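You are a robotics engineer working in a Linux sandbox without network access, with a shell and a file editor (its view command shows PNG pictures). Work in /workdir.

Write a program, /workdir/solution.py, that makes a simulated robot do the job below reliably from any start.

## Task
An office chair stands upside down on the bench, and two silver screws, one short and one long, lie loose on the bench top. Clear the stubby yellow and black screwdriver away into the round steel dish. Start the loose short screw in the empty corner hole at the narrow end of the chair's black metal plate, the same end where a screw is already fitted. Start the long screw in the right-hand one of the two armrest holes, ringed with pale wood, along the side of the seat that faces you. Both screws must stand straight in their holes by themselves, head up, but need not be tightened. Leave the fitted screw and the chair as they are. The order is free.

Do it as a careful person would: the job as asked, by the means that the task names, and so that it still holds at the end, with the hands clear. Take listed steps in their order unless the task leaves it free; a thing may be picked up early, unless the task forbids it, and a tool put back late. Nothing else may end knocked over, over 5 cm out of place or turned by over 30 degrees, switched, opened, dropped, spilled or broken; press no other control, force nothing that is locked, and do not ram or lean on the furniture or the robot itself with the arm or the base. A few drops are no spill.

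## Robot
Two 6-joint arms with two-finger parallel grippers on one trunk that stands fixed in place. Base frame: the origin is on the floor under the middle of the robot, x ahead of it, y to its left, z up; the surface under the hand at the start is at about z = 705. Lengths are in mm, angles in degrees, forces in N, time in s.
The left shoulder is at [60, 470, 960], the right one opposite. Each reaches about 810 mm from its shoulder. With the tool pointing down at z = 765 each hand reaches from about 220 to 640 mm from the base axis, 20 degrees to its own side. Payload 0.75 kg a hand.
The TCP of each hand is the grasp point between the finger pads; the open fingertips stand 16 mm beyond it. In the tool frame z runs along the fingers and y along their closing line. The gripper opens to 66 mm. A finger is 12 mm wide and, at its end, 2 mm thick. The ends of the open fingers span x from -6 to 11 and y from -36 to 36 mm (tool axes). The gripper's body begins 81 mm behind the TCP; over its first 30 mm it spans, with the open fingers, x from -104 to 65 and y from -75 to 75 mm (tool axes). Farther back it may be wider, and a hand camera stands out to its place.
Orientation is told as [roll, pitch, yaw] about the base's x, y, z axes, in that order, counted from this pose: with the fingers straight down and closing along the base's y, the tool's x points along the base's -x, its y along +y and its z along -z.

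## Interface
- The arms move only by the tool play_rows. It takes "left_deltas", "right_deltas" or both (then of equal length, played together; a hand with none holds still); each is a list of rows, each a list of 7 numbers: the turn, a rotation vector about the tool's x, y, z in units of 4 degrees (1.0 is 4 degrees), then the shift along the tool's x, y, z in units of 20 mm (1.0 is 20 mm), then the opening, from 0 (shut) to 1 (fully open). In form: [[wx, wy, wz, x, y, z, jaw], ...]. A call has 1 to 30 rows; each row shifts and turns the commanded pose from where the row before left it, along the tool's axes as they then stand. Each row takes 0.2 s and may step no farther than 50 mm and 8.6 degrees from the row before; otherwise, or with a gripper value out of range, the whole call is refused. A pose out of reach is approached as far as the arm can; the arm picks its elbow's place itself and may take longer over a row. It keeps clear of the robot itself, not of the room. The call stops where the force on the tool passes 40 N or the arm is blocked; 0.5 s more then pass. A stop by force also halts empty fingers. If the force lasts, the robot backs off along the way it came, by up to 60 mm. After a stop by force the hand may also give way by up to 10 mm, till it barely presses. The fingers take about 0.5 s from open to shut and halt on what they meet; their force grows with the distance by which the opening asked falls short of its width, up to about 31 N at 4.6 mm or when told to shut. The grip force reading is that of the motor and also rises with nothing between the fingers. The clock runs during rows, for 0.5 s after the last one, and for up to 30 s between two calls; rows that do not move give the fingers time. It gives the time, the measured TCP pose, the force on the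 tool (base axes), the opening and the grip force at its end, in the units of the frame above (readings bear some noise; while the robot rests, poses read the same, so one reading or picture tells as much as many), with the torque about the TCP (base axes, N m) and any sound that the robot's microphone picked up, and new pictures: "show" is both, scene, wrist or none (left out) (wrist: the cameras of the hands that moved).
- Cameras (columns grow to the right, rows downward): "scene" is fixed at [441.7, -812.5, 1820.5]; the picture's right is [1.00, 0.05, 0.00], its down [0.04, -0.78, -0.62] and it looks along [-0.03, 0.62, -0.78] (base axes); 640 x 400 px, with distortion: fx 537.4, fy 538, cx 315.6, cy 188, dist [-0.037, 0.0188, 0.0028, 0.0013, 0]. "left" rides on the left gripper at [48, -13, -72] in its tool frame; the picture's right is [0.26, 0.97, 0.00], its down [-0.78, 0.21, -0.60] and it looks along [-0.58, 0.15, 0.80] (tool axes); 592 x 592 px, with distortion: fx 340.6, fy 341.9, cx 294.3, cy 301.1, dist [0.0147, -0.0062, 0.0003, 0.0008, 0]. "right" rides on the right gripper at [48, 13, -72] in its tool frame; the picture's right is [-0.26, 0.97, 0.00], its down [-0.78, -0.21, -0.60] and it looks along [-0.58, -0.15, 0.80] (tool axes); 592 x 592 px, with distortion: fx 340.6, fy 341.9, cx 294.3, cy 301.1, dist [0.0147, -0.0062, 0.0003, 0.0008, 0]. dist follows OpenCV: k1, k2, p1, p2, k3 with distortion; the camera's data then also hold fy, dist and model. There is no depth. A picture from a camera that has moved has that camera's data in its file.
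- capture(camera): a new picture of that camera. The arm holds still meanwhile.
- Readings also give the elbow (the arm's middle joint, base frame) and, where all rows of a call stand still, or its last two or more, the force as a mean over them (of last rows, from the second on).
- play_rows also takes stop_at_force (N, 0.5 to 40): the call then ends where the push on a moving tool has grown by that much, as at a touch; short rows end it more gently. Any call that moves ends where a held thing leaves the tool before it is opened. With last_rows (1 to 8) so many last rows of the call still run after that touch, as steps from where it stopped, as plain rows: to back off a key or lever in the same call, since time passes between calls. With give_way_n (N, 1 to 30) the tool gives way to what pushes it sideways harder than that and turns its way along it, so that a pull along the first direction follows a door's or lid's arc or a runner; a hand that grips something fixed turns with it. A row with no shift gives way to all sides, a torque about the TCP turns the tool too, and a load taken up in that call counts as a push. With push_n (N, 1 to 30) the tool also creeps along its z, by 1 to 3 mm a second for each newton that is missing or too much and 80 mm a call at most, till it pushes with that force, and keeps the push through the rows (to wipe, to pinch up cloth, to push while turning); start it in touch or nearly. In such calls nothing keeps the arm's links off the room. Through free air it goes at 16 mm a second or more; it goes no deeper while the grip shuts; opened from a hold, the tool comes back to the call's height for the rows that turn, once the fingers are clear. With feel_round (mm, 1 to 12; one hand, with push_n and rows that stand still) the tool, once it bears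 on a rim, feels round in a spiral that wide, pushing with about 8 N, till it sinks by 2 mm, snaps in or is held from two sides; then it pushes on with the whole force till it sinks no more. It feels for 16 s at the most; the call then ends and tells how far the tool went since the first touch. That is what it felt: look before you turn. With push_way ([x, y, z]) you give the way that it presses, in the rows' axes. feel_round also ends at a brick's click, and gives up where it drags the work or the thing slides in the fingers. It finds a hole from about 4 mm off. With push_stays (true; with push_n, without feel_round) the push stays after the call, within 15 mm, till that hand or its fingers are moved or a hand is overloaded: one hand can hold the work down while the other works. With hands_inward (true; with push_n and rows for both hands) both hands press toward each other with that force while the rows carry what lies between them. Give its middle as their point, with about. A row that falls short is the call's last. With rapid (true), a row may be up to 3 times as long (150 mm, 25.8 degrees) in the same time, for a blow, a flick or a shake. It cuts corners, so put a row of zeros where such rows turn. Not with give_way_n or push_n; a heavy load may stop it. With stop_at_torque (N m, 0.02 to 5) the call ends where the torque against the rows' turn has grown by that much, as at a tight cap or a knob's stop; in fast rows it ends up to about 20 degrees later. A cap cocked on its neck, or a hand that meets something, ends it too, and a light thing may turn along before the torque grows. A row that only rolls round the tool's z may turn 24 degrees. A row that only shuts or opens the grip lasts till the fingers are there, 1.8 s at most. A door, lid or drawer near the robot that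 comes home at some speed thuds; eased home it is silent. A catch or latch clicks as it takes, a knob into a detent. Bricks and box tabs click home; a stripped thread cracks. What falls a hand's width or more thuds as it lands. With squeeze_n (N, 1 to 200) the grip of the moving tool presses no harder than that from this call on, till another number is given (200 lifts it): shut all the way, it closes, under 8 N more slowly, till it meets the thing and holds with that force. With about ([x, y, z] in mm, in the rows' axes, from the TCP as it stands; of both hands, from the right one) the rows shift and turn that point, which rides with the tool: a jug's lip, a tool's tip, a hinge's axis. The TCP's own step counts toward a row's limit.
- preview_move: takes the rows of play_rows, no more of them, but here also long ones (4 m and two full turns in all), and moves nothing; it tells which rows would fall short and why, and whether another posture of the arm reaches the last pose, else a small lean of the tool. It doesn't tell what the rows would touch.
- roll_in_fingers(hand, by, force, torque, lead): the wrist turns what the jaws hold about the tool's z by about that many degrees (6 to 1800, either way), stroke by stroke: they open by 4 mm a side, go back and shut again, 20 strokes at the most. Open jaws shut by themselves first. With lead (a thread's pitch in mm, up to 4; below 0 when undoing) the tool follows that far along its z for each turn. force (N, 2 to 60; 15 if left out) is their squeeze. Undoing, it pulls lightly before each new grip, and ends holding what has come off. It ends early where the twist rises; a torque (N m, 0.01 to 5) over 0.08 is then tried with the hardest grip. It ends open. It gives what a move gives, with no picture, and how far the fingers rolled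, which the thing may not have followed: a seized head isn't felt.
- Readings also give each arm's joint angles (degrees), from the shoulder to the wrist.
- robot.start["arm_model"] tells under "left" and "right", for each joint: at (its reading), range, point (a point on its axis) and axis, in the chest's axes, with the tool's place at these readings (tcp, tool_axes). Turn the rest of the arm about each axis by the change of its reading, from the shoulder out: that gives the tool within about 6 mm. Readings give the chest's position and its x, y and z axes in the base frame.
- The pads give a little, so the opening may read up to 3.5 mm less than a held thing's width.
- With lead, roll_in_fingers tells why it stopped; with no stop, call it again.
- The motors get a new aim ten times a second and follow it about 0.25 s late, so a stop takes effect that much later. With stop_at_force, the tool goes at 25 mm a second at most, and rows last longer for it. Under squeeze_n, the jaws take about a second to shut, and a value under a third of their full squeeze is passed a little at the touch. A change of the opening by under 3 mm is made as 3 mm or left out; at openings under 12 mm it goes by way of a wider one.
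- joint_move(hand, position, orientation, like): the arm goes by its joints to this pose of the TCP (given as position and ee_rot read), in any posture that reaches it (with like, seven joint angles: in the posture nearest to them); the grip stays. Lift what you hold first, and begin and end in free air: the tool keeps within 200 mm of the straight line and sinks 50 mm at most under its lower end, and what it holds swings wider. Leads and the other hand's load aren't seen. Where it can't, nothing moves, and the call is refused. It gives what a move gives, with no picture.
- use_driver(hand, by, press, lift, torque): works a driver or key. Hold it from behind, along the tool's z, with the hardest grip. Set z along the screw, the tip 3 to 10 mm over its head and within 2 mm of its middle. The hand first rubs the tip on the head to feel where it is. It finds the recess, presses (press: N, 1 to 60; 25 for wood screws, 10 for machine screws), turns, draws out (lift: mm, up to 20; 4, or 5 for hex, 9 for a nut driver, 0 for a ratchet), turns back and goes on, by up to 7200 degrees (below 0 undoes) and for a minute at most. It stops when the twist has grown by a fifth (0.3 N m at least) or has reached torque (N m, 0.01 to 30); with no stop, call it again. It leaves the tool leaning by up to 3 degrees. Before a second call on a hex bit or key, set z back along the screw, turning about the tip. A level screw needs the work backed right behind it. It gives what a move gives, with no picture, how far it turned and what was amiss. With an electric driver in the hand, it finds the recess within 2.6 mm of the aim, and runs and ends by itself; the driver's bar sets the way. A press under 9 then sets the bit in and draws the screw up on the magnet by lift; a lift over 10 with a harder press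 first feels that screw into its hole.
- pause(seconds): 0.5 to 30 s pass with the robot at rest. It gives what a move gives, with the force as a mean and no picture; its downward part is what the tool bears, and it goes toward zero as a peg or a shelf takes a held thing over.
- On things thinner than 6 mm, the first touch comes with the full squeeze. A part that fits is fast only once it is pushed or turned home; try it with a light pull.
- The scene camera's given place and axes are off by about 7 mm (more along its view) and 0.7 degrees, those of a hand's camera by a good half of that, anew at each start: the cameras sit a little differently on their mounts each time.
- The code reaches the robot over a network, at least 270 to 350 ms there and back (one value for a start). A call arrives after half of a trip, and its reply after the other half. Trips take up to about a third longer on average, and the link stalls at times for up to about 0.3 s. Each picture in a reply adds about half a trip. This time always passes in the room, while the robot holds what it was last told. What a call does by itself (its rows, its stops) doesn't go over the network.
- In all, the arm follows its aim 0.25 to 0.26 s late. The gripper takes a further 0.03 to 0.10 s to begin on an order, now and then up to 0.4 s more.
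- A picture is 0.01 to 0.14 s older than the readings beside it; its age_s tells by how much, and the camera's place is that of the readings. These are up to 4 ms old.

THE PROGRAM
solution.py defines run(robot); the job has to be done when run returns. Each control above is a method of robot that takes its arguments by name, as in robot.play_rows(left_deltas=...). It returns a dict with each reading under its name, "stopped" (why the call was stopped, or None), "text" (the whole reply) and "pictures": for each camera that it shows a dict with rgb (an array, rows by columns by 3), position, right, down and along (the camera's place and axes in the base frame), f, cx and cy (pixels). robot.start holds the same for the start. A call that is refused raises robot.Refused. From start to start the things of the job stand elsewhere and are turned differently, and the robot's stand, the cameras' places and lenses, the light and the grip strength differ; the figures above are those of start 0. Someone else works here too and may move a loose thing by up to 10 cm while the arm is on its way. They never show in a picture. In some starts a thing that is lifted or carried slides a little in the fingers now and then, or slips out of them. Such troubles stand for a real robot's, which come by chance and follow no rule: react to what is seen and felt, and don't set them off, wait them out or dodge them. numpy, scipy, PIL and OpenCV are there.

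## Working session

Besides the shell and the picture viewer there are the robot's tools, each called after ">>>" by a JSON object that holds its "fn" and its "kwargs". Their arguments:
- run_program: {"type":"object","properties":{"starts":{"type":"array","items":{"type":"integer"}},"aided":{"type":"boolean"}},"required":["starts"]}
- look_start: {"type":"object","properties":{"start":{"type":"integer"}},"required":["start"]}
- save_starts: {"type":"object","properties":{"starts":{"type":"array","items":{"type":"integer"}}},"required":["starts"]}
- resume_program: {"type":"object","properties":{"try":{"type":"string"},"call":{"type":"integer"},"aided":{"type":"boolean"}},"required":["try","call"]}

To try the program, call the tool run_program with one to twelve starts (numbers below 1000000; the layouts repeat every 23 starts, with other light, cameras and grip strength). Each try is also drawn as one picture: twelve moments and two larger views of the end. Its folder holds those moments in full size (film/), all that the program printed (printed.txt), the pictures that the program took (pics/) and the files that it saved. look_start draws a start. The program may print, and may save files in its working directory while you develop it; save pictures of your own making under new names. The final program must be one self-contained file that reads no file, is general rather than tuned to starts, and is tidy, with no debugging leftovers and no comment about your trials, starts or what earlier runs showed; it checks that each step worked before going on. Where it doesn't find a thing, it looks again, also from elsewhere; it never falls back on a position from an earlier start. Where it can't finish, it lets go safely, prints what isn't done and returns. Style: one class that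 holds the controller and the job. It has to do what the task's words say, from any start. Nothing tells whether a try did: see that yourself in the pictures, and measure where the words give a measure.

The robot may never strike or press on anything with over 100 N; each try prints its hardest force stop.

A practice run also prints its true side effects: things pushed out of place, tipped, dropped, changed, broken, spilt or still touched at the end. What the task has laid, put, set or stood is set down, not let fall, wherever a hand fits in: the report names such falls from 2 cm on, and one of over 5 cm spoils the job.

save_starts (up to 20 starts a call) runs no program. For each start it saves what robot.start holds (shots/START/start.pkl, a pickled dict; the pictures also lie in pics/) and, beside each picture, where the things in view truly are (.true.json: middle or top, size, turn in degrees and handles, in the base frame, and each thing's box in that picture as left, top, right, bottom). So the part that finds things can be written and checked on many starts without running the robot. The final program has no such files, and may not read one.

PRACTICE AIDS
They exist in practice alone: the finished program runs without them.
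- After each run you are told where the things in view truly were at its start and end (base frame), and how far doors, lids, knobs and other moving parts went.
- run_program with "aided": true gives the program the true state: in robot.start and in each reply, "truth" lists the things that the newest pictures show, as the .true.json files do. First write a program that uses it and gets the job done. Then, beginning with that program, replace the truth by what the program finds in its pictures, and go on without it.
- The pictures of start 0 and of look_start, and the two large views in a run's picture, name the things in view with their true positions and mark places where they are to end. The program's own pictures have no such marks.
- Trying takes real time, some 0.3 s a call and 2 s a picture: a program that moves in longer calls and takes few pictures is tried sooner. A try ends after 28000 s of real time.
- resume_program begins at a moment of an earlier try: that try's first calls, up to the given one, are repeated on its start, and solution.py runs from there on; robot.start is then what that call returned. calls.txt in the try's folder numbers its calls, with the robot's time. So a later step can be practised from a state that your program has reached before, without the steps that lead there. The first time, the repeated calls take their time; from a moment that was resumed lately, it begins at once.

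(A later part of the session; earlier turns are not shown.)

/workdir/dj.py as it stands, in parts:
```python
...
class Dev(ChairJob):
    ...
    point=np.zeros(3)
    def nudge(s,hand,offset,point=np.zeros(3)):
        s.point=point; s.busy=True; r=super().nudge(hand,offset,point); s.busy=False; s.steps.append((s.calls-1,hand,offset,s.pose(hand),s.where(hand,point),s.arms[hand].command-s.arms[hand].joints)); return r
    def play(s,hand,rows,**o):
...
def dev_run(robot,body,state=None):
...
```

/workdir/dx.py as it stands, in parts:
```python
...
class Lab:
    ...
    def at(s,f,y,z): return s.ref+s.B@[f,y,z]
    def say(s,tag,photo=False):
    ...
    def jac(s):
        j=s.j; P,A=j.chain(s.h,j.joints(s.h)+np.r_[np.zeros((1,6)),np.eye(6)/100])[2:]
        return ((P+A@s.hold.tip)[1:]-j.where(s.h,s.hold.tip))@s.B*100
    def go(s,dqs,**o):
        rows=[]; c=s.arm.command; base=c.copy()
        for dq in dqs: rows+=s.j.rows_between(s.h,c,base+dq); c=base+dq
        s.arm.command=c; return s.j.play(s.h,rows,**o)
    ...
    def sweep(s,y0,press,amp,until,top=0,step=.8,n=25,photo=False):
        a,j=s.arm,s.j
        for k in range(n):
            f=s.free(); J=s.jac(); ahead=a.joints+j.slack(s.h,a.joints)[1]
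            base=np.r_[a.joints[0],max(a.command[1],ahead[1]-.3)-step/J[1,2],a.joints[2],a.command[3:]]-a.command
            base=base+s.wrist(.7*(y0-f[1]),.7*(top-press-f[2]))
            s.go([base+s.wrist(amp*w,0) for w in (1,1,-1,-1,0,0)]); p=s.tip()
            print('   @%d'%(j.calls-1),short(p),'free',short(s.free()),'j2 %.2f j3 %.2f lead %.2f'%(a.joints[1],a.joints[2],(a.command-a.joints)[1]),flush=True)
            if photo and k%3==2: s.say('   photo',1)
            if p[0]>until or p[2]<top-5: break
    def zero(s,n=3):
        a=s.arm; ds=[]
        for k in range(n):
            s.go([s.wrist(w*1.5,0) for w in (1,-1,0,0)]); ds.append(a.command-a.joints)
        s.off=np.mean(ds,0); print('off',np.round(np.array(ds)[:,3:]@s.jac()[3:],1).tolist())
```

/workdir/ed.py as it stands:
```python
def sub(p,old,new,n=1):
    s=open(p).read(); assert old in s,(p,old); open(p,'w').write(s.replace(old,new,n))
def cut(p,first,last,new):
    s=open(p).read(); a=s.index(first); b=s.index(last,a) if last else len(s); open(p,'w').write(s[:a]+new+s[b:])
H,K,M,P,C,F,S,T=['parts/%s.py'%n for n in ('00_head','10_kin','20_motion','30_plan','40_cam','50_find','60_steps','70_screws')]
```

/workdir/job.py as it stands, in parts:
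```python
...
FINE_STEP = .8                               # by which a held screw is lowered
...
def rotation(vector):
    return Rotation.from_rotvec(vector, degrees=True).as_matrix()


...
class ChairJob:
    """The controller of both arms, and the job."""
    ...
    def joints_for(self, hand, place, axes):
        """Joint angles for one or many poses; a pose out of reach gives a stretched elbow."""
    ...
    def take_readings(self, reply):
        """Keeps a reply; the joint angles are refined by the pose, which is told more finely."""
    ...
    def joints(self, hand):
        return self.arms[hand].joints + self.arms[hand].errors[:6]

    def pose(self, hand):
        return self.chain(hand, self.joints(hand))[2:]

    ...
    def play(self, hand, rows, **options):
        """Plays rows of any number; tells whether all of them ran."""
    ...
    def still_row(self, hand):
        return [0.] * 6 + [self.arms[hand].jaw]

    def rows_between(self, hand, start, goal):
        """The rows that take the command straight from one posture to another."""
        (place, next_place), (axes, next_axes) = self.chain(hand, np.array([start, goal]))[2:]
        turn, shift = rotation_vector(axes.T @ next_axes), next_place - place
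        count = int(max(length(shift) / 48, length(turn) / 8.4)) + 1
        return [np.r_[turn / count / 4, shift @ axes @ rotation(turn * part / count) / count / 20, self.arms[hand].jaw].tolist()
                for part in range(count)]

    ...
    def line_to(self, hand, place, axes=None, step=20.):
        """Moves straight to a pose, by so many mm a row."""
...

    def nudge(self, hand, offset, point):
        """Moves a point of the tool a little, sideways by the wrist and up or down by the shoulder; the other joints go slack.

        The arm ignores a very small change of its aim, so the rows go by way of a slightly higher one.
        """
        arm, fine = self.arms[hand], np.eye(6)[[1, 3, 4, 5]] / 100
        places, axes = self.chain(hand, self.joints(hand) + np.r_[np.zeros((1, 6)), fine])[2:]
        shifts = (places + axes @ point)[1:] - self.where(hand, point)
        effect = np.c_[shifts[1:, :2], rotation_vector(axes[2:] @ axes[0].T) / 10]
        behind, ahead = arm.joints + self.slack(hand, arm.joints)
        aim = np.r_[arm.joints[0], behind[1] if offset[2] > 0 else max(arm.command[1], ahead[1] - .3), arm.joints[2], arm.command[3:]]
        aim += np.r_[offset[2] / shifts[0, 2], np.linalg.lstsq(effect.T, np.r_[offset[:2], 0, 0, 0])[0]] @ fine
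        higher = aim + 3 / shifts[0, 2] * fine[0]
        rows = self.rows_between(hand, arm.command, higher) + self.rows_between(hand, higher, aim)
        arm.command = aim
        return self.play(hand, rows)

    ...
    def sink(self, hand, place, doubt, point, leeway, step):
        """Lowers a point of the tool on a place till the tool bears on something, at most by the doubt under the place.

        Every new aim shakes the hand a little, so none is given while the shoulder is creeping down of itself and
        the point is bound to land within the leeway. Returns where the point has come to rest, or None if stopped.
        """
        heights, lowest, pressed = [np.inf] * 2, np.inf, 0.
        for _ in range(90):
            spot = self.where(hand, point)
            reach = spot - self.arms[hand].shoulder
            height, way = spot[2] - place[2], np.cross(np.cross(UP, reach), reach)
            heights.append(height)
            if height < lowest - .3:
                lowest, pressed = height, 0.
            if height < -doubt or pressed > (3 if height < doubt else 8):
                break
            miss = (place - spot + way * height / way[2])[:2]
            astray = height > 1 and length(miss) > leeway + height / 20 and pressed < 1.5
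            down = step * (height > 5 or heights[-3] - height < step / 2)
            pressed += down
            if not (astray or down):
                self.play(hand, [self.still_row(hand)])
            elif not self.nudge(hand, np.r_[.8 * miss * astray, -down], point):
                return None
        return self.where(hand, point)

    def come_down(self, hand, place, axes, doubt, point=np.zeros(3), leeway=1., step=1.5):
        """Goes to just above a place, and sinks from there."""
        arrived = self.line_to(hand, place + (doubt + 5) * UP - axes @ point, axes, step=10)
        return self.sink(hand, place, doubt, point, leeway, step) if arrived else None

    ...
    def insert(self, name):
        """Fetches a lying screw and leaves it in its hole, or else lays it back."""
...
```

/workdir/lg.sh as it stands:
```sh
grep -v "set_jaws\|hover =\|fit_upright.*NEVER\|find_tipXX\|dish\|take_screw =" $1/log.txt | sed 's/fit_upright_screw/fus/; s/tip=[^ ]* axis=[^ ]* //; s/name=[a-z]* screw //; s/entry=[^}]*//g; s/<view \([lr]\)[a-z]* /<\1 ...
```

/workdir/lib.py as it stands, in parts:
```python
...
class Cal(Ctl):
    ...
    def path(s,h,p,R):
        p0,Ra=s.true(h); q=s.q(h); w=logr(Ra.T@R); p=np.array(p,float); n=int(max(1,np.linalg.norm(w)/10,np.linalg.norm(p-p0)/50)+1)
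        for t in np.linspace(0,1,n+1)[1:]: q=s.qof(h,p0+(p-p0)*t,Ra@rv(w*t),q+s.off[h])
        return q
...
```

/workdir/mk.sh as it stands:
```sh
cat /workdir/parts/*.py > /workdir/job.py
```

```bash
cd /workdir && cat runs/049_start3/log.txt | tr -s ' ' | cut -c1-200
```

```text
tilted @323 [1.6,0.1,37.5] dq [ 0.14 0.48 -0.45 -0.04 0.2 0.11] F [-29.7 -12.3 0.8] seen side -0.1 up 4.8 lean -2.2 cl 0.30 [([642.0, 77.0, 839.0], 8)]
sink[[635.7,85.3,786.4]] = [636.3,87.,785.9] @331 8s
above @332 [-3.9,1.6,2.1] dq [ 0.05 0.03 0.46 0.5 -0.76 -0.33] F [-27.8 -12.7 2.2] seen side 0.2 up -2.4 lean -1.7 cl 0.23 [([641.0, 82.0, 803.0], 9)]
off [[3.2, 0.6, 2.0], [3.9, 1.0, 2.4], [3.2, 1.8, 2.0]]
zeroed @336 [-2.2,1.7,4.8] dq [ 0.07 -0.65 1.02 0.28 -1.03 -0.27] F [4.4 2.1 1.4] 
 @337 [-7.,0.9,1.2] free [-7.,1.9,1.1] j2 60.82 j3 42.31 lead -0.16
 @338 [-7.3,0.4,0.7] free [-8.3,1.1,0.2] j2 61.12 j3 41.68 lead -0.03
 @339 [-7.8,1.3,0.1] free [-8.,2.4,-0.1] j2 61.56 j3 40.77 lead -0.18
 photo @340 [-7.8,1.3,0.1] dq [ 0.05 -0.15 0.85 0.24 -1. -0.47] F [-2.5 -0.5 4. ] seen side -0.1 up -2.3 lean -0.6 cl 0.30 [([638.0, 85.0, 801.0], 12)]
 @341 [-7.4,1.,-0.] free [-8.,2.2,-0.3] j2 61.89 j3 40.10 lead -0.09
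 @342 [-6.5,0.9,0.] free [-5.8,2.6,0.4] j2 62.52 j3 38.77 lead -0.36
 @343 [-5.5,2.1,-0.3] free [-5.5,2.4,-0.3] j2 63.08 j3 37.71 lead -0.29
 photo @344 [-5.5,2.2,-0.4] dq [ 0.05 -0.37 1.2 0.41 -1.1 -0.53] F [-32.2 -13.7 2. ] seen side -0.1 up -2.8 lean -0.7 cl 0.25 [([640.0, 83.0, 801.0], 12)]
 @345 [-4.,0.6,-0.] free [-5.3,1.6,-0.8] j2 63.47 j3 36.96 lead -0.05
 @346 [-4.2,0.9,-0.1] free [-4.8,1.7,-0.4] j2 63.74 j3 36.37 lead 0.00
 @347 [-3.4,1.5,-0.7] free [-3.,3.2,-0.5] j2 64.50 j3 34.93 lead -0.50
 photo @348 [-3.3,1.6,-0.8] dq [ 0.1 -0.54 1.52 0.17 -1.34 -0.36] F [-30.7 -15. 2. ] seen side -0.3 up 3.9 lean -3.6 cl 0.24 [([641.0, 81.0, 801.0], 12)]
 @349 [-1.76,1.61,-0.63] free [-1.6,2.5,-0.6] j2 65.11 j3 33.78 lead -0.29
 @350 [-0.18,1.74,-0.52] free [-0.,2.2,-0.5] j2 65.72 j3 32.60 lead -0.34
 @351 [1.34,1.29,-0.49] free [4.3,3.3,1.1] j2 66.85 j3 30.28 lead -0.87
 photo @352 [1.43,1.22,-0.58] dq [ 0.01 -0.96 2.48 0.57 -2.02 -1.01] F [-5.2 -2.7 2.9] seen side 1.4 up -4.1 lean -1.2 cl 0.23 [([643.0, 77.0, 800.0], 14)]
 @353 [4.5,2.1,-0.1] free [7.3,4.2,1.4] j2 68.30 j3 27.44 lead -1.09
 @354 [8.8,2.1,-0.7] free [10.,4.4,-0.2] j2 70.11 j3 24.18 lead -1.55
end @355 [8.8,2.1,-0.7] dq [ 0.01 -1.55 3.26 0.16 -1.56 -0.47] F [20.8 9.9 3.9] seen side 0.1 up -0.5 lean -7.7 cl 0.27 [([646.0, 73.0, 801.0], 22)]
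```

```bash
cd /workdir && cat > solution.py <<'E'
import sys,glob; sys.path.insert(0,'/workdir')
from dx import *
def body(j):
    j.steps=[]; j.all=[]; j.calls=322; h='left'; a=j.arms[h]; a.jaw=0.
    r=j.robot.preview_move(left_deltas=[[0,0,0,0,0,0,0]]); print({k:v for k,v in r.items() if k!='text'}); print(r['text'])
    r=j.robot.preview_move(left_deltas=[[0,0,0,0,0,20,0]]); print(r['text'])
    j.play(h,[j.still_row(h)]); print([l for l in j.reply['text'].split('\n') if not l.startswith('right')])
    j.line_to(h,j.pose(h)[0]+40*UP)
    # anchor by joint_move, then integrate rows exactly
    pos,rot=list(j.reply['left_position']),list(j.reply['left_ee_rot'])
    r=j.robot.joint_move(hand=h,position=pos,orientation=rot); j.take_readings(r); print(r['text'].split('\n')[-3:],r['clock'])
    P=np.array(pos); R=Rotation.from_euler('xyz',rot,degrees=True).as_matrix()@TOOL_DOWN
    q0=j.joints_for(h,P,R); a.command=q0.copy(); print('anchor',q0,a.command-a.joints)
    def to(q,tag):
        n=int(np.abs(q-a.command).max()/2.5)+1; rows=[]; path=np.linspace(a.command,q,n+1)
        for u,v in zip(path,path[1:]): rows+=j.rows_between(h,u,v)
        a.command=q; j.play(h,rows+[j.still_row(h)]*2); print(tag,np.round(a.command-a.joints,2),flush=True)
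    for k in range(3):
        for d in ([4,-5,5,10,10,10],[0,0,0,0,0,0],[-3,-5,-3,-10,-5,-10],[0,0,0,0,0,0],[3,-12,15,20,20,30],[0,0,0,0,0,0]):
            to(q0+d,str(d))
    for k in range(3):
        rows=[]
        for w in [1,-1]*5+[0]: 
            q=q0+np.array([.3,1.6,.8,.6,.6,.6])*w*(1-len(rows)/11); rows+=j.rows_between(h,a.command,q); a.command=q
        j.play(h,rows); print('dither',np.round(a.command-a.joints,2))
def run(robot): dev_run(robot,body,state='/workdir/runs/046_start3/at_c115.pkl')
E
```

```text
(no output)
```

>>> {"fn": "resume_program", "kwargs": {"try": "046_start3", "call": 321}}

```text
start 3: the program ran to its end; ended at 654 s after 26 calls; force stops 0; side effects: screw short is still touched; picture: runs/050_start3/film.png
truly, at the start (base frame, mm): stubby screwdriver middle [515.0, -56.0, 801.0], turned -17.0 degrees; screw dish middle [274.0, -54.0, 718.0], turned -87.0 degrees; short screw middle [364.0, 169.0, 710.0], turned 0.0 degrees; near left plate hole top [641.0, 80.0, 780.0], turned -102.0 degrees; long screw middle [335.0, 86.0, 710.0], turned -90.0 degrees; near right armrest hole top [510.0, -65.0, 780.0], turned -102.0 degrees; castor middle [399.0, -2.0, 1167.0], turned -102.0 degrees; castor middle [645.0, 251.0, 1167.0], turned -102.0 degrees; castor socket middle [567.0, -296.0, 1135.0], turned to 0.0 degrees (shut 0.0, open 360.0); gas lift middle [700.0, -27.0, 1061.0], slid to -0.0 (shut -100.0, open 0.0); five-star base middle [700.0, -27.0, 1120.0], turned to -0.0 degrees (shut 0.0, open 360.0); red screwdriver middle [694.0, 143.0, 800.0], turned 174.0 degrees; tilt housing middle [700.0, -34.0, 840.0], turned to -0.0 degrees (shut 0.0, open 12.0)
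truly, at the end (base frame, mm): stubby screwdriver middle [274.0, -42.0, 725.0], turned 126.0 degrees; screw dish middle [274.0, -54.0, 718.0], turned -88.0 degrees; short screw middle [638.0, 83.0, 851.0], turned 108.0 degrees; near left plate hole top [641.0, 80.0, 780.0], turned -102.0 degrees; long screw middle [335.0, 86.0, 710.0], turned -90.0 degrees; near right armrest hole top [510.0, -65.0, 780.0], turned -102.0 degrees; tilt housing middle [700.0, -34.0, 840.0], turned to -0.0 degrees (shut 0.0, open 12.0); red screwdriver middle [694.0, 143.0, 800.0], turned 174.0 degrees; short screw middle [759.0, 80.0, 779.0], turned -82.0 degrees; tilt mechanism middle [700.0, -21.0, 803.0], turned -90.0 degrees; chair seat middle [718.0, -13.0, 745.0], turned -102.0 degrees; height lever middle [797.0, -2.0, 845.0], turned to -0.0 degrees (shut 0.0, open 12.0); tension knob middle [700.0, -101.0, 852.0], turned to 360.0 degrees (shut 0.0, open 1440.0); gas lift middle [700.0, -27.0, 1061.0], slid to -0.0 (shut -100.0, open 0.0); five-star base middle [700.0, -27.0, 1120.0], turned to -0.0 degrees (shut 0.0, open 360.0); castor middle [645.0, 251.0, 1167.0], turned -102.0 degrees
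truly, parts that move: castor socket turns from 0 (shut) to 360 (open) degrees: 0 at the start, 0 to 0 on the way, 0 at the end; gas lift slides from -100 (shut) to 0 (open) mm: -0 at the start, -0 to -0 on the way, -0 at the end; five-star base turns from 0 (shut) to 360 (open) degrees: -0 at the start, -0 to -0 on the way, -0 at the end; tilt housing turns from 0 (shut) to 12 (open) degrees: -0 at the start, -0 to -0 on the way, -0 at the end; height lever turns from 0 (shut) to 12 (open) degrees: -0 at the start, -0 to -0 on the way, -0 at the end; tension knob turns from 0 (shut) to 1440 (open) degrees: 360 at the start, 360 to 360 on the way, 360 at the end
80 s
```

```bash
cd /workdir && cat runs/050_start3/log.txt | tr -s ' ' | cut -c1-700
```

```text
{'stopped': None, 'every row is in reach': '', 'pictures': {}}
every row is in reach
left hand would fall short: row 1 (row 1: joint 2 at its end (1 is at the shoulder); short by 337.0 mm and 0.0 degrees; no clear posture reaches the last pose from here)
['clock: 590.9', 'left_position: [633.0, 83.2, 838.4]', 'left_ee_rot: [3.4, -47.3, -57.7]', 'left_ft_force: [2.4, -0.3, -8.1]', 'left_mean force: [1.71, -0.91, -8.35]', 'left_torque: [-0.12, -0.23, 0.19]', 'left_width: 11.8', 'left_grasp_force: 20.0', 'left_joint angles: [29.1, 53.9, 0.0, 58.6, 39.0, 28.4, -55.4]', 'left_elbow: [302.9, 335.0, 1088.1]', "left joints allow a turn about the tool's z of: [120.0, -230.0]", 'chest position: [-0.1, 0.0, 960.0]', 'chest axes: [[1.0, 0.0, 0.0], [0.0, 1.0, 0.0], [0.0, 0.0, 1.0]]']
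['right_elbow: [20.9, -595.0, 1236.1]', 'chest position: [-0.1, 0.0, 960.0]', 'chest axes: [[1.0, 0.0, 0.0], [0.0, 1.0, 0.0], [0.0, 0.0, 1.0]]'] 593.7
anchor [ 29.03 49.15 57.46 34.71 31.96 -50.33] [-0.03 -0.31 -0.09 0.1 -0.01 -0.02]
[4, -5, 5, 10, 10, 10] [ 0.15 -2.83 -0.52 0.03 0.75 0.57]
[0, 0, 0, 0, 0, 0] [-0.03 -0.6 -0.63 -0.13 -0.6 -0.05]
[-3, -5, -3, -10, -5, -10] [-0.39 -2.95 -1.04 0.66 -0.31 -0.73]
[0, 0, 0, 0, 0, 0] [ 0.05 -0.41 0.05 0.45 0. -0.27]
[3, -12, 15, 20, 20, 30] [ 0.08 -2.97 0.17 0.33 0.16 0.26]
[0, 0, 0, 0, 0, 0] [-0.16 -0.44 -0.77 0.2 -0.57 -0.28]
[4, -5, 5, 10, 10, 10] [ 0.06 -3.08 0.04 0.42 0.12 0.22]
[0, 0, 0, 0, 0, 0] [-0.05 -0.29 -1.03 -0.19 -0.52 0.01]
[-3, -5, -3, -10, -5, -10] [-0.16 -3.07 -0.76 0.47 -0.36 -0.34]
[0, 0, 0, 0, 0, 0] [ 0.09 -0.37 -0.09 0.14 0.27 0.04]
[3, -12, 15, 20, 20, 30] [ 0.09 -2.97 0.43 0.75 -0.14 -0.09]
[0, 0, 0, 0, 0, 0] [-0.18 -0.33 -1.1 0.16 -0.15 -0.41]
[4, -5, 5, 10, 10, 10] [-0. -2.73 -0.24 0.62 0.31 -0.22]
[0, 0, 0, 0, 0, 0] [-0.01 -0.08 -1.38 -0.37 -0.25 0.56]
[-3, -5, -3, -10, -5, -10] [-0.04 -2.91 -1.15 -0.7 -0.18 0.41]
[0, 0, 0, 0, 0, 0] [ 0.23 -0.03 -0.57 0.01 0.09 0.5 ]
[3, -12, 15, 20, 20, 30] [ 0.02 -2.62 -0.32 0.28 0.37 0.14]
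[0, 0, 0, 0, 0, 0] [-0.23 -0.2 -0.68 0.76 -0.83 -0.77]
dither [-0.13 -0.98 -0.7 0.34 0.03 -0.02]
dither [-0.03 -1.33 -1.15 -0.55 0.1 0.7 ]
dither [ 0.06 -1.39 -0.74 0.19 -0.06 0.04]
```

```bash
cd /workdir && sh lg.sh runs/046_start9 150 | grep -v "fus\|find_tip\|come_down" | awk '/>set_in/{c++} c==1' | head -40; ls runs/046_start9/*.pkl | tr '\n' ' '
```

```text
 >set_in @176
 HOLD [18.4,-0.2,26.6] [-0.74,0.01,-0.68] true tilt 2 c [7.6,4.6,17.3]
 find_hole[<l34>] = {way=[0.67,-0.51,-0.54] place=[590.8,-25.6,784.6] score=0.81} @189 0s
 sink[[585.7,-20.8,784.6]] = [584.4,-19.6,786.] @216 40s
 HOLD [17.7,-0.7,26.] [-0.73,0.03,-0.68] true tilt 2 c [6.8,4.2,17.]
 find_hole[<l38>] = {way=[0.68,-0.5,-0.53] place=[589.,-24.7,786.] score=0.80} @226 0s
 sink[[584.,-19.9,786.]] = [584.,-21.9,787.] @252 36s
 HOLD [17.7,-0.8,26.] [-0.73,0.03,-0.68] true tilt 2 c [7.2,3.5,17.3]
 find_hole[<l39>] = {way=[0.69,-0.5,-0.53] place=[587.9,-23.4,787.] score=0.80} @256 0s
 sink[[587.8,-23.4,784.]] = [591.5,-27.4,789.9] @267 13s
 HOLD [17.7,-0.7,26.1] [-0.73,0.03,-0.68] true tilt 2 c [7.3,3.5,17.2]
 find_hole[<l43>] = {way=[0.68,-0.52,-0.53] place=[587.9,-23.4,787.] score=0.82} @277 0s
 sink[[587.8,-23.4,784.]] = [591.1,-26.3,787.3] @306 44s
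 HOLD [17.8,-0.7,26.1] [-0.74,0.03,-0.68] true tilt 8 c [8.3,4.,15.5]
 find_hole[<l47>] = {way=[0.68,-0.51,-0.52] place=[587.5,-23.4,787.] score=0.85} @316 0s
 sink[[587.4,-23.4,784.]] = [588.3,-24.2,786.7] @335 27s
 HOLD [18.8,-0.5,27.] [-0.74,0.02,-0.68] true tilt 8 c [8.1,4.1,16.3]
 find_hole[<l51>] = {way=[0.69,-0.5,-0.52] place=[587.7,-23.2,787.] score=0.83} @345 0s
 sink[[582.7,-18.3,787.]] = [598.,-34.5,822.9] @357 15s
 HOLD [18.8,-0.5,27.] [-0.74,0.02,-0.68] true tilt 8 c [7.6,4.,15.7]
 find_hole[<l55>] = {way=[0.67,-0.5,-0.55] place=[587.3,-23.,787.] score=0.83} @367 0s
 sink[[582.3,-18.1,787.]] = [585.2,-21.9,801.6] @379 13s
 HOLD [18.7,-0.5,27.] [-0.74,0.02,-0.68] true tilt 8 c [8.4,4.7,16.2]
 find_hole[<l59>] = {way=[0.67,-0.5,-0.54] place=[587.5,-23.4,787.] score=0.85} @389 0s
 sink[[582.5,-18.5,787.]] = [587.7,-24.4,799.] @409 23s
 HOLD [18.7,-0.5,27.] [-0.74,0.02,-0.68] true tilt 8 c [8.4,4.6,16.2]
 find_hole[<l60>] = {way=[0.68,-0.5,-0.54] place=[587.3,-23.2,787.] score=0.77} @413 0s
 sink[[582.3,-18.3,787.]] = [581.2,-17.6,785.8] @446 43s
 HOLD [18.7,-0.5,27.] [-0.74,0.02,-0.68] true tilt 8 c [7.7,3.7,15.7]
 find_hole[<l61>] = {way=[0.69,-0.5,-0.52] place=[589.,-24.1,785.8] score=0.82} @450 0s
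 sink[[588.9,-24.1,782.8]] = [596.,-26.1,790.4] @482 40s
 HOLD [18.7,-0.6,27.] [-0.74,0.02,-0.68] true tilt 8 c [8.3,4.1,16.3]
 find_hole[<l65>] = {way=[0.68,-0.52,-0.51] place=[589.2,-24.9,785.8] score=0.86} @492 0s
 sink[[589.1,-24.9,782.8]] = [589.8,-27.5,784.9] @511 24s
 HOLD [18.7,-0.6,27.] [-0.74,0.02,-0.68] true tilt 8 c [7.4,3.9,16.1]
 find_hole[<l69>] = {way=[0.67,-0.48,-0.56] place=[589.2,-24.3,785.8] score=0.85} @521 0s
 sink[[589.1,-24.3,782.8]] = [589.8,-26.5,788.8] @537 21s
 HOLD [18.8,-0.6,27.] [-0.74,0.02,-0.68] true tilt 8 c [7.9,4.,16.2]
 find_hole[<l73>] = {way=[0.68,-0.5,-0.53] place=[589.2,-24.3,785.8] score=0.85} @547 0s
 sink[[589.1,-24.3,782.8]] = [589.1,-24.4,782.3] @569 28s
runs/046_start9/at_c1338.pkl runs/046_start9/at_c134.pkl runs/046_start9/at_c1792.pkl runs/046_start9/at_c1796.pkl runs/046_start9/at_c2301.pkl runs/046_start9/at_c2447.pkl runs/046_start9/at_c2448.pkl runs/046_start9/at_c35.pkl runs/046_start9/state.pkl 
```

```bash
cd /workdir && cat > e1.py <<'E'
from ed import *
sub(M,"""        aim = np.r_[arm.joints[0], behind[1] if offset[2] > 0 else max(arm.command[1], ahead[1] - .3), arm.joints[2], arm.command[3:]]
""","""        aim = np.r_[arm.command[0], behind[1] if offset[2] > 0 else max(arm.command[1], ahead[1] - .3), arm.command[2:]]
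        if slacken:
            aim[[0, 2]] = arm.joints[[0, 2]]
""")
sub(M,"def nudge(self, hand, offset, point):","def nudge(self, hand, offset, point, slacken=False):")
sub(M,"for _ in range(90):","for count in range(90):")
sub(M,"np.r_[.8 * miss * astray, -down], point):","np.r_[.8 * miss * astray, -down], point, count == 0):")
sub('dj.py',"def nudge(s,hand,offset,point=np.zeros(3)):","def nudge(s,hand,offset,point=np.zeros(3),*a):")
sub('dj.py',"super().nudge(hand,offset,point)","super().nudge(hand,offset,point,*a)")
sub('dx.py',"base=np.r_[a.joints[0],max(a.command[1],ahead[1]-.3)-step/J[1,2],a.joints[2],a.command[3:]]-a.command","base=np.r_[0,max(a.command[1],ahead[1]-.3)-step/J[1,2]-a.command[1],0,0,0,0]")
E
python3 e1.py; sh mk.sh; cat > solution.py <<'E'
import sys,glob; sys.path.insert(0,'/workdir')
from dx import *
def body(j):
    j.steps=[]; j.all=[]; j.calls=257
    L=Lab(j,'left','short screw',[17.7,-.8,26.],[-.73,.03,-.68],[589.2,-24.4,785.5]); h='left'; a=L.arm
    R=rotation(L.B[:,1]*10)@j.pose(h)[1]
    j.line_to(h,L.at(-3,0,30)-R@L.hold.tip,R); j.line_to(h,L.at(-3,0,20)-R@L.hold.tip,R); L.say('tilted',1); print(a.joints,L.jac())
    ChairJob.come_down(j,h,L.at(-3,0,2.5),R,0,L.hold.tip,1.,FINE_STEP); L.say('above',1)
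    L.go([np.r_[0,-.6,0,0,0,0]]); L.zero(); L.say('zeroed')
    L.sweep(0,1.5,1.3,5,photo=True); L.say('end',1)
def run(robot): dev_run(robot,body,state='/workdir/runs/046_start9/at_c134.pkl')
E
```

```text
(no output)
```

>>> {"fn": "resume_program", "kwargs": {"try": "046_start9", "call": 256, "aided": true}}

```text
start 9: the program ran to its end; ended at 521 s after 30 calls; force stops 0; side effects: screw short is still touched; picture: runs/051_start9/film.png
truly, at the start (base frame, mm): stubby screwdriver middle [465.0, -156.0, 801.0], turned -17.0 degrees; screw dish middle [249.0, -186.0, 718.0], turned -166.0 degrees; short screw middle [314.0, 69.0, 710.0], turned 0.0 degrees; near left plate hole top [591.0, -20.0, 780.0], turned -102.0 degrees; long screw middle [285.0, -14.0, 710.0], turned -90.0 degrees; near right armrest hole top [460.0, -165.0, 780.0], turned -102.0 degrees; castor socket middle [517.0, -396.0, 1135.0], turned to 0.0 degrees (shut 0.0, open 360.0); gas lift middle [650.0, -127.0, 1061.0], slid to -0.0 (shut -100.0, open 0.0); five-star base middle [650.0, -127.0, 1120.0], turned to -0.0 degrees (shut 0.0, open 360.0); red screwdriver middle [644.0, 43.0, 800.0], turned 174.0 degrees; tension knob middle [650.0, -201.0, 852.0], turned to 360.0 degrees (shut 0.0, open 1440.0); tilt housing middle [650.0, -134.0, 840.0], turned to -0.0 degrees (shut 0.0, open 12.0); short screw middle [709.0, -20.0, 779.0], turned -82.0 degrees; tilt mechanism middle [650.0, -121.0, 803.0], turned -90.0 degrees; chair seat middle [668.0, -113.0, 745.0], turned -102.0 degrees; height lever middle [747.0, -102.0, 845.0], turned to -0.0 degrees (shut 0.0, open 12.0)
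truly, at the end (base frame, mm): stubby screwdriver middle [241.0, -188.0, 726.0], turned -45.0 degrees; screw dish middle [246.0, -184.0, 718.0], turned -165.0 degrees; short screw middle [580.0, -10.0, 801.0], turned 116.0 degrees; near left plate hole top [591.0, -20.0, 780.0], turned -102.0 degrees; long screw middle [285.0, -14.0, 710.0], turned -90.0 degrees; near right armrest hole top [460.0, -165.0, 780.0], turned -102.0 degrees; red screwdriver middle [644.0, 43.0, 800.0], turned 173.0 degrees; tilt mechanism middle [650.0, -121.0, 803.0], turned -90.0 degrees; chair seat middle [668.0, -113.0, 745.0], turned -102.0 degrees; tilt housing middle [650.0, -134.0, 840.0], turned to -0.0 degrees (shut 0.0, open 12.0); height lever middle [747.0, -102.0, 845.0], turned to -0.0 degrees (shut 0.0, open 12.0); tension knob middle [650.0, -201.0, 852.0], turned to 360.0 degrees (shut 0.0, open 1440.0); gas lift middle [650.0, -127.0, 1061.0], slid to -0.1 (shut -100.0, open 0.0); five-star base middle [650.0, -127.0, 1120.0], turned to -0.0 degrees (shut 0.0, open 360.0); castor middle [349.0, -102.0, 1167.0], turned -102.0 degrees; castor socket middle [517.0, -396.0, 1135.0], turned to 0.0 degrees (shut 0.0, open 360.0)
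truly, parts that move: castor socket turns from 0 (shut) to 360 (open) degrees: 0 at the start, 0 to 0 on the way, 0 at the end; gas lift slides from -100 (shut) to 0 (open) mm: -0 at the start, -0.1 to -0 on the way, -0.1 at the end; five-star base turns from 0 (shut) to 360 (open) degrees: -0 at the start, -0 to -0 on the way, -0 at the end; tension knob turns from 0 (shut) to 1440 (open) degrees: 360 at the start, 360 to 360 on the way, 360 at the end; tilt housing turns from 0 (shut) to 12 (open) degrees: -0 at the start, -0 to -0 on the way, -0 at the end; height lever turns from 0 (shut) to 12 (open) degrees: -0 at the start, -0 to -0 on the way, -0 at the end
92 s
```

```bash
cd /workdir && cat runs/051_start9/log.txt | tr -s ' ' | cut -c1-200
```

```text
tilted @259 [-3.5,0.1,14.] dq [ 0.14 0.42 0.59 0.12 -0.42 -0.13] F [-30.6 -0.7 2.3] seen side 0.1 up -0.1 lean -1.4 cl 0.41 [([592.0, -21.0, 813.0], 10)]
[41.28 67.74 27.1 3.74 49.49 -1.79] [[ -0.15 -12.58 0. ]
 [ -2.8 0.04 -12.58]
 [ -3.83 0.05 -7.34]
 [ -0.04 -3.11 -0.02]
 [ -3.33 0.07 -2.13]
 [ 0. -0.31 0. ]]
sink[[587.,-22.4,788.]] = [585.9,-22.1,781.6] @263 3s
above @264 [-4.,-0.6,-4.1] dq [ 0.16 0.5 -1.48 -0.41 1.34 0.32] F [24.8 -0.1 -1.7] seen side 0.1 up 8.3 lean -1.5 cl 0.29 [([592.0, -21.0, 795.0], 9)]
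off [[-5.1, -0.2, -3.2], [-1.5, 0.3, -0.9], [-3.1, 0.7, -1.9]]
zeroed @268 [-5.,-0.9,-4.1] dq [ 0.09 -0.09 -1.37 -0.22 0.92 0.28] F [28. 0.9 -3.2] 
 @269 [-0.8,-1.,4.9] free [1.7,-0.8,6.6] j2 69.07 j3 26.39 lead 0.54
 @270 [-6.9,0.3,1.4] free [-8.1,1.1,0.6] j2 68.85 j3 26.82 lead 0.82
 @271 [-9.5,0.4,1.5] free [-9.5,0.2,1.5] j2 68.79 j3 26.61 lead 0.95
 photo @272 [-9.5,0.4,1.5] dq [ 0.13 0.95 -0.87 0.03 0.97 -0.1 ] F [0.6 1.7 2.5] seen side -0.9 up -0.3 lean 1.2 cl 0.18 [([589.0, -18.0, 801.0], 6)]
 @273 [-11.1,0.9,1.2] free [-12.,1.5,0.7] j2 68.89 j3 26.26 lead 0.91
 @274 [-15.,0.1,1.] free [-15.,0.5,1.] j2 68.52 j3 26.65 lead 1.35
 @275 [-17.,-0.6,1.] free [-17.1,0.2,1.] j2 68.56 j3 26.34 lead 1.37
 photo @276 [-17.,-0.6,1.1] dq [ 0.26 1.38 -0.58 -0.36 0.96 0.6 ] F [-2.4 0.3 4.6] seen side -1.0 up 3.0 lean 0.8 cl 0.33 [([584.0, -15.0, 801.0], 1)]
 @277 [-20.1,-0.8,0.8] free [-19.7,-0.7,1.] j2 68.50 j3 26.18 lead 1.50
 @278 [-22.8,-0.5,-0.] free [-21.2,-0.5,0.8] j2 68.75 j3 25.52 lead 1.31
 @279 [-24.5,-0.5,-0.8] free [-24.4,-0.5,-0.7] j2 68.75 j3 25.52 lead 1.38
 photo @280 [-24.3,-0.6,-0.8] dq [ 0.18 1.48 -0.02 -0.24 1.15 0.5 ] F [26.6 0.8 8.7] seen side -1.4 up 8.1 lean 4.0 cl 0.22 [([580.0, -12.0, 801.0], 14)]
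 @281 [-26.3,-0.4,-1.3] free [-23.7,-0.9,-0.1] j2 68.89 j3 25.14 lead 1.30
 @282 [-28.2,-0.8,-2.4] free [-29.,-0.3,-2.8] j2 68.35 j3 26.34 lead 1.90
 @283 [-25.5,-0.4,-2.6] free [-26.1,-0.4,-2.9] j2 68.75 j3 25.78 lead 1.57
 photo @284 [-25.5,-0.4,-2.6] dq [ 0.08 1.78 -0.49 -0.09 1.45 0.36] F [26.3 -0.3 9.1] seen side -1.6 up 3.2 lean 2.3 cl 0.22 [([580.0, -12.0, 801.0], 20)]
 @285 [-26.1,1.8,-5.9] free [-24.,2.,-5.] j2 69.04 j3 25.77 lead 1.35
end @286 [-26.2,1.8,-6.1] dq [ 0.26 1.38 -0.14 -0.19 0.45 0.54] F [11.6 1.4 7.1] seen side 1.3 up 4.8 lean -4.5 cl 0.18 [([580.0, -10.0, 801.0], 25)]
```

```bash
cd /workdir && sh lg.sh runs/046_start1 150 | grep -v "fus\|find_tip\|come_down" | awk '/>set_in/{c++} c==1' | head -16; sh lg.sh runs/046_start1 150 | grep -v "fus\|find_tip\|come_down" | awk '/>set_in/{c++} c==2' | head -14;  sh lg.sh runs/046_start1 150 | grep -v "fus\|find_tip\|come_down" | awk '/>set_in/{c++} c==3' | head -14; grep "plan_insertions" runs/046_start1/log.txt | head -3 | cut -c1-300
```

```text
 >set_in @147
 HOLD [20.,-1.4,27.6] [-0.74,0.05,-0.67] true tilt 4 c [14.8,2.8,16.3]
 find_hole[<l31>] = {way=[0.48,-0.73,-0.48] place=[591.5,72.2,787.8] score=0.74} @154 0s
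 sink[[588.5,78.5,787.8]] = [587.5,79.2,789.6] @175 27s
 HOLD [19.8,-1.4,27.3] [-0.74,0.05,-0.67] true tilt 3 c [14.2,3.1,16.6]
 find_hole[<l32>] = {way=[0.48,-0.7,-0.53] place=[590.,74.4,789.6] score=0.72} @179 0s
 sink[[589.9,74.7,786.6]] = [590.9,73.5,789.9] @196 23s
 HOLD [19.6,-1.3,27.1] [-0.74,0.05,-0.67] true tilt 4 c [14.1,3.6,16.6]
 find_hole[<l33>] = {way=[0.48,-0.7,-0.53] place=[589.4,74.6,789.6] score=0.61} @200 0s
 sink[[589.3,74.9,786.6]] = [604.,64.,803.6] @219 21s
 HOLD [19.4,-1.3,26.9] [-0.74,0.05,-0.67] true tilt 4 c [14.2,3.2,16.5]
 find_hole[<l34>] = {way=[0.47,-0.71,-0.53] place=[589.4,74.6,789.6] score=0.66} @223 0s
 sink[[586.3,80.9,789.6]] = [585.7,83.9,790.6] @264 49s
 HOLD [19.2,-1.3,26.8] [-0.74,0.05,-0.67] true tilt 5 c [13.9,3.5,16.6]
 find_hole[<l35>] = {way=[0.47,-0.71,-0.53] place=[588.9,76.2,790.6] score=0.72} @268 0s
 sink[[588.7,76.5,787.6]] = [589.8,74.8,789.5] @290 27s
 >set_in @620
 HOLD [19.8,-2.3,28.7] [-0.71,0.09,-0.69] true tilt 6 c [14.9,2.1,17.8]
 find_hole[<l56>] = {way=[0.47,-0.71,-0.53] place=[589.1,76.2,790.6] score=0.66} @627 0s
 sink[[586.,82.5,790.6]] = [590.7,84.1,789.3] @661 39s
 HOLD [19.7,-2.3,28.6] [-0.71,0.09,-0.69] true tilt 1 c [15.4,3.,17.2]
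 find_hole[<l57>] = {way=[0.48,-0.69,-0.54] place=[589.4,74.2,789.3] score=0.56} @665 0s
 sink[[589.5,74.3,786.3]] = [598.8,71.1,797.3] @682 19s
 HOLD [19.6,-2.3,28.5] [-0.71,0.09,-0.69] true tilt 1 c [14.8,2.4,16.9]
 find_hole[<l58>] = {way=[0.46,-0.7,-0.55] place=[589.8,74.,789.3] score=0.71} @686 0s
 sink[[589.9,74.1,786.3]] = [590.,73.,786.6] @708 23s
 HOLD [19.4,-2.3,28.4] [-0.71,0.09,-0.69] true tilt 2 c [15.2,3.,17.7]
 find_hole[<l59>] = {way=[0.49,-0.68,-0.55] place=[590.,74.,789.3] score=0.74} @712 0s
 sink[[590.1,74.2,786.3]] = [592.2,73.,789.9] @731 22s
 HOLD [19.4,-2.3,28.4] [-0.71,0.09,-0.69] true tilt 1 c [15.5,2.1,17.9]
 >set_in @898
 HOLD [25.4,3.1,32.] [-0.74,-0.09,-0.67] true tilt 1 c [12.2,6.7,22.7]
 find_hole[<l81>] = {way=[0.79,-0.3,-0.53] place=[461.2,-70.6,783.1] score=0.66} @911 0s
 sink[[455.,-67.5,783.1]] = [456.9,-66.1,786.4] @932 24s
 HOLD [25.7,3.2,32.2] [-0.74,-0.1,-0.67] true tilt 1 c [12.1,6.7,23.1]
 find_hole[<l85>] = {way=[0.76,-0.26,-0.6] place=[456.4,-68.6,786.4] score=0.68} @942 0s
 sink[[456.5,-68.7,786.4]] = [453.9,-66.8,780.7] @981 51s
 set_in = True @981 113s
TRUTH [('long screw', [459.0, -64.0, 797.0], 4)]
 RELEASE at [-2.6,1.9,-0.1]
 insert = None @987 268s
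 >inspect long screw @987
 inspect = [-0.08,0.09,0.99] @995 19s
TRUTH [('long screw', [459.0, -64.0, 797.0], 5)]
      plan_insertions = [{hand=left place=[588.,79.6,813.2] cost=1.29 entry=[29.1,45.4,68.1,47.8,34.6,-67.5]}] @115 0s
      plan_insertions = [{hand=left place=[585.7,82.,816.] cost=0.91 entry=[29.,44.5,69.2,48.1,34.5,-68.]}] @580 0s
      plan_insertions = [{hand=left place=[450.9,-65.5,819.3] cost=0.92 entry=[61.5,45.9,67.,-51.2,34.6,70.5]}, {hand=right place=[455.5,-75.5,819.3] cost=1.02 entry=[34.6,29.2,98.6,72.1,32.,-98.9]}] @793 0s
```

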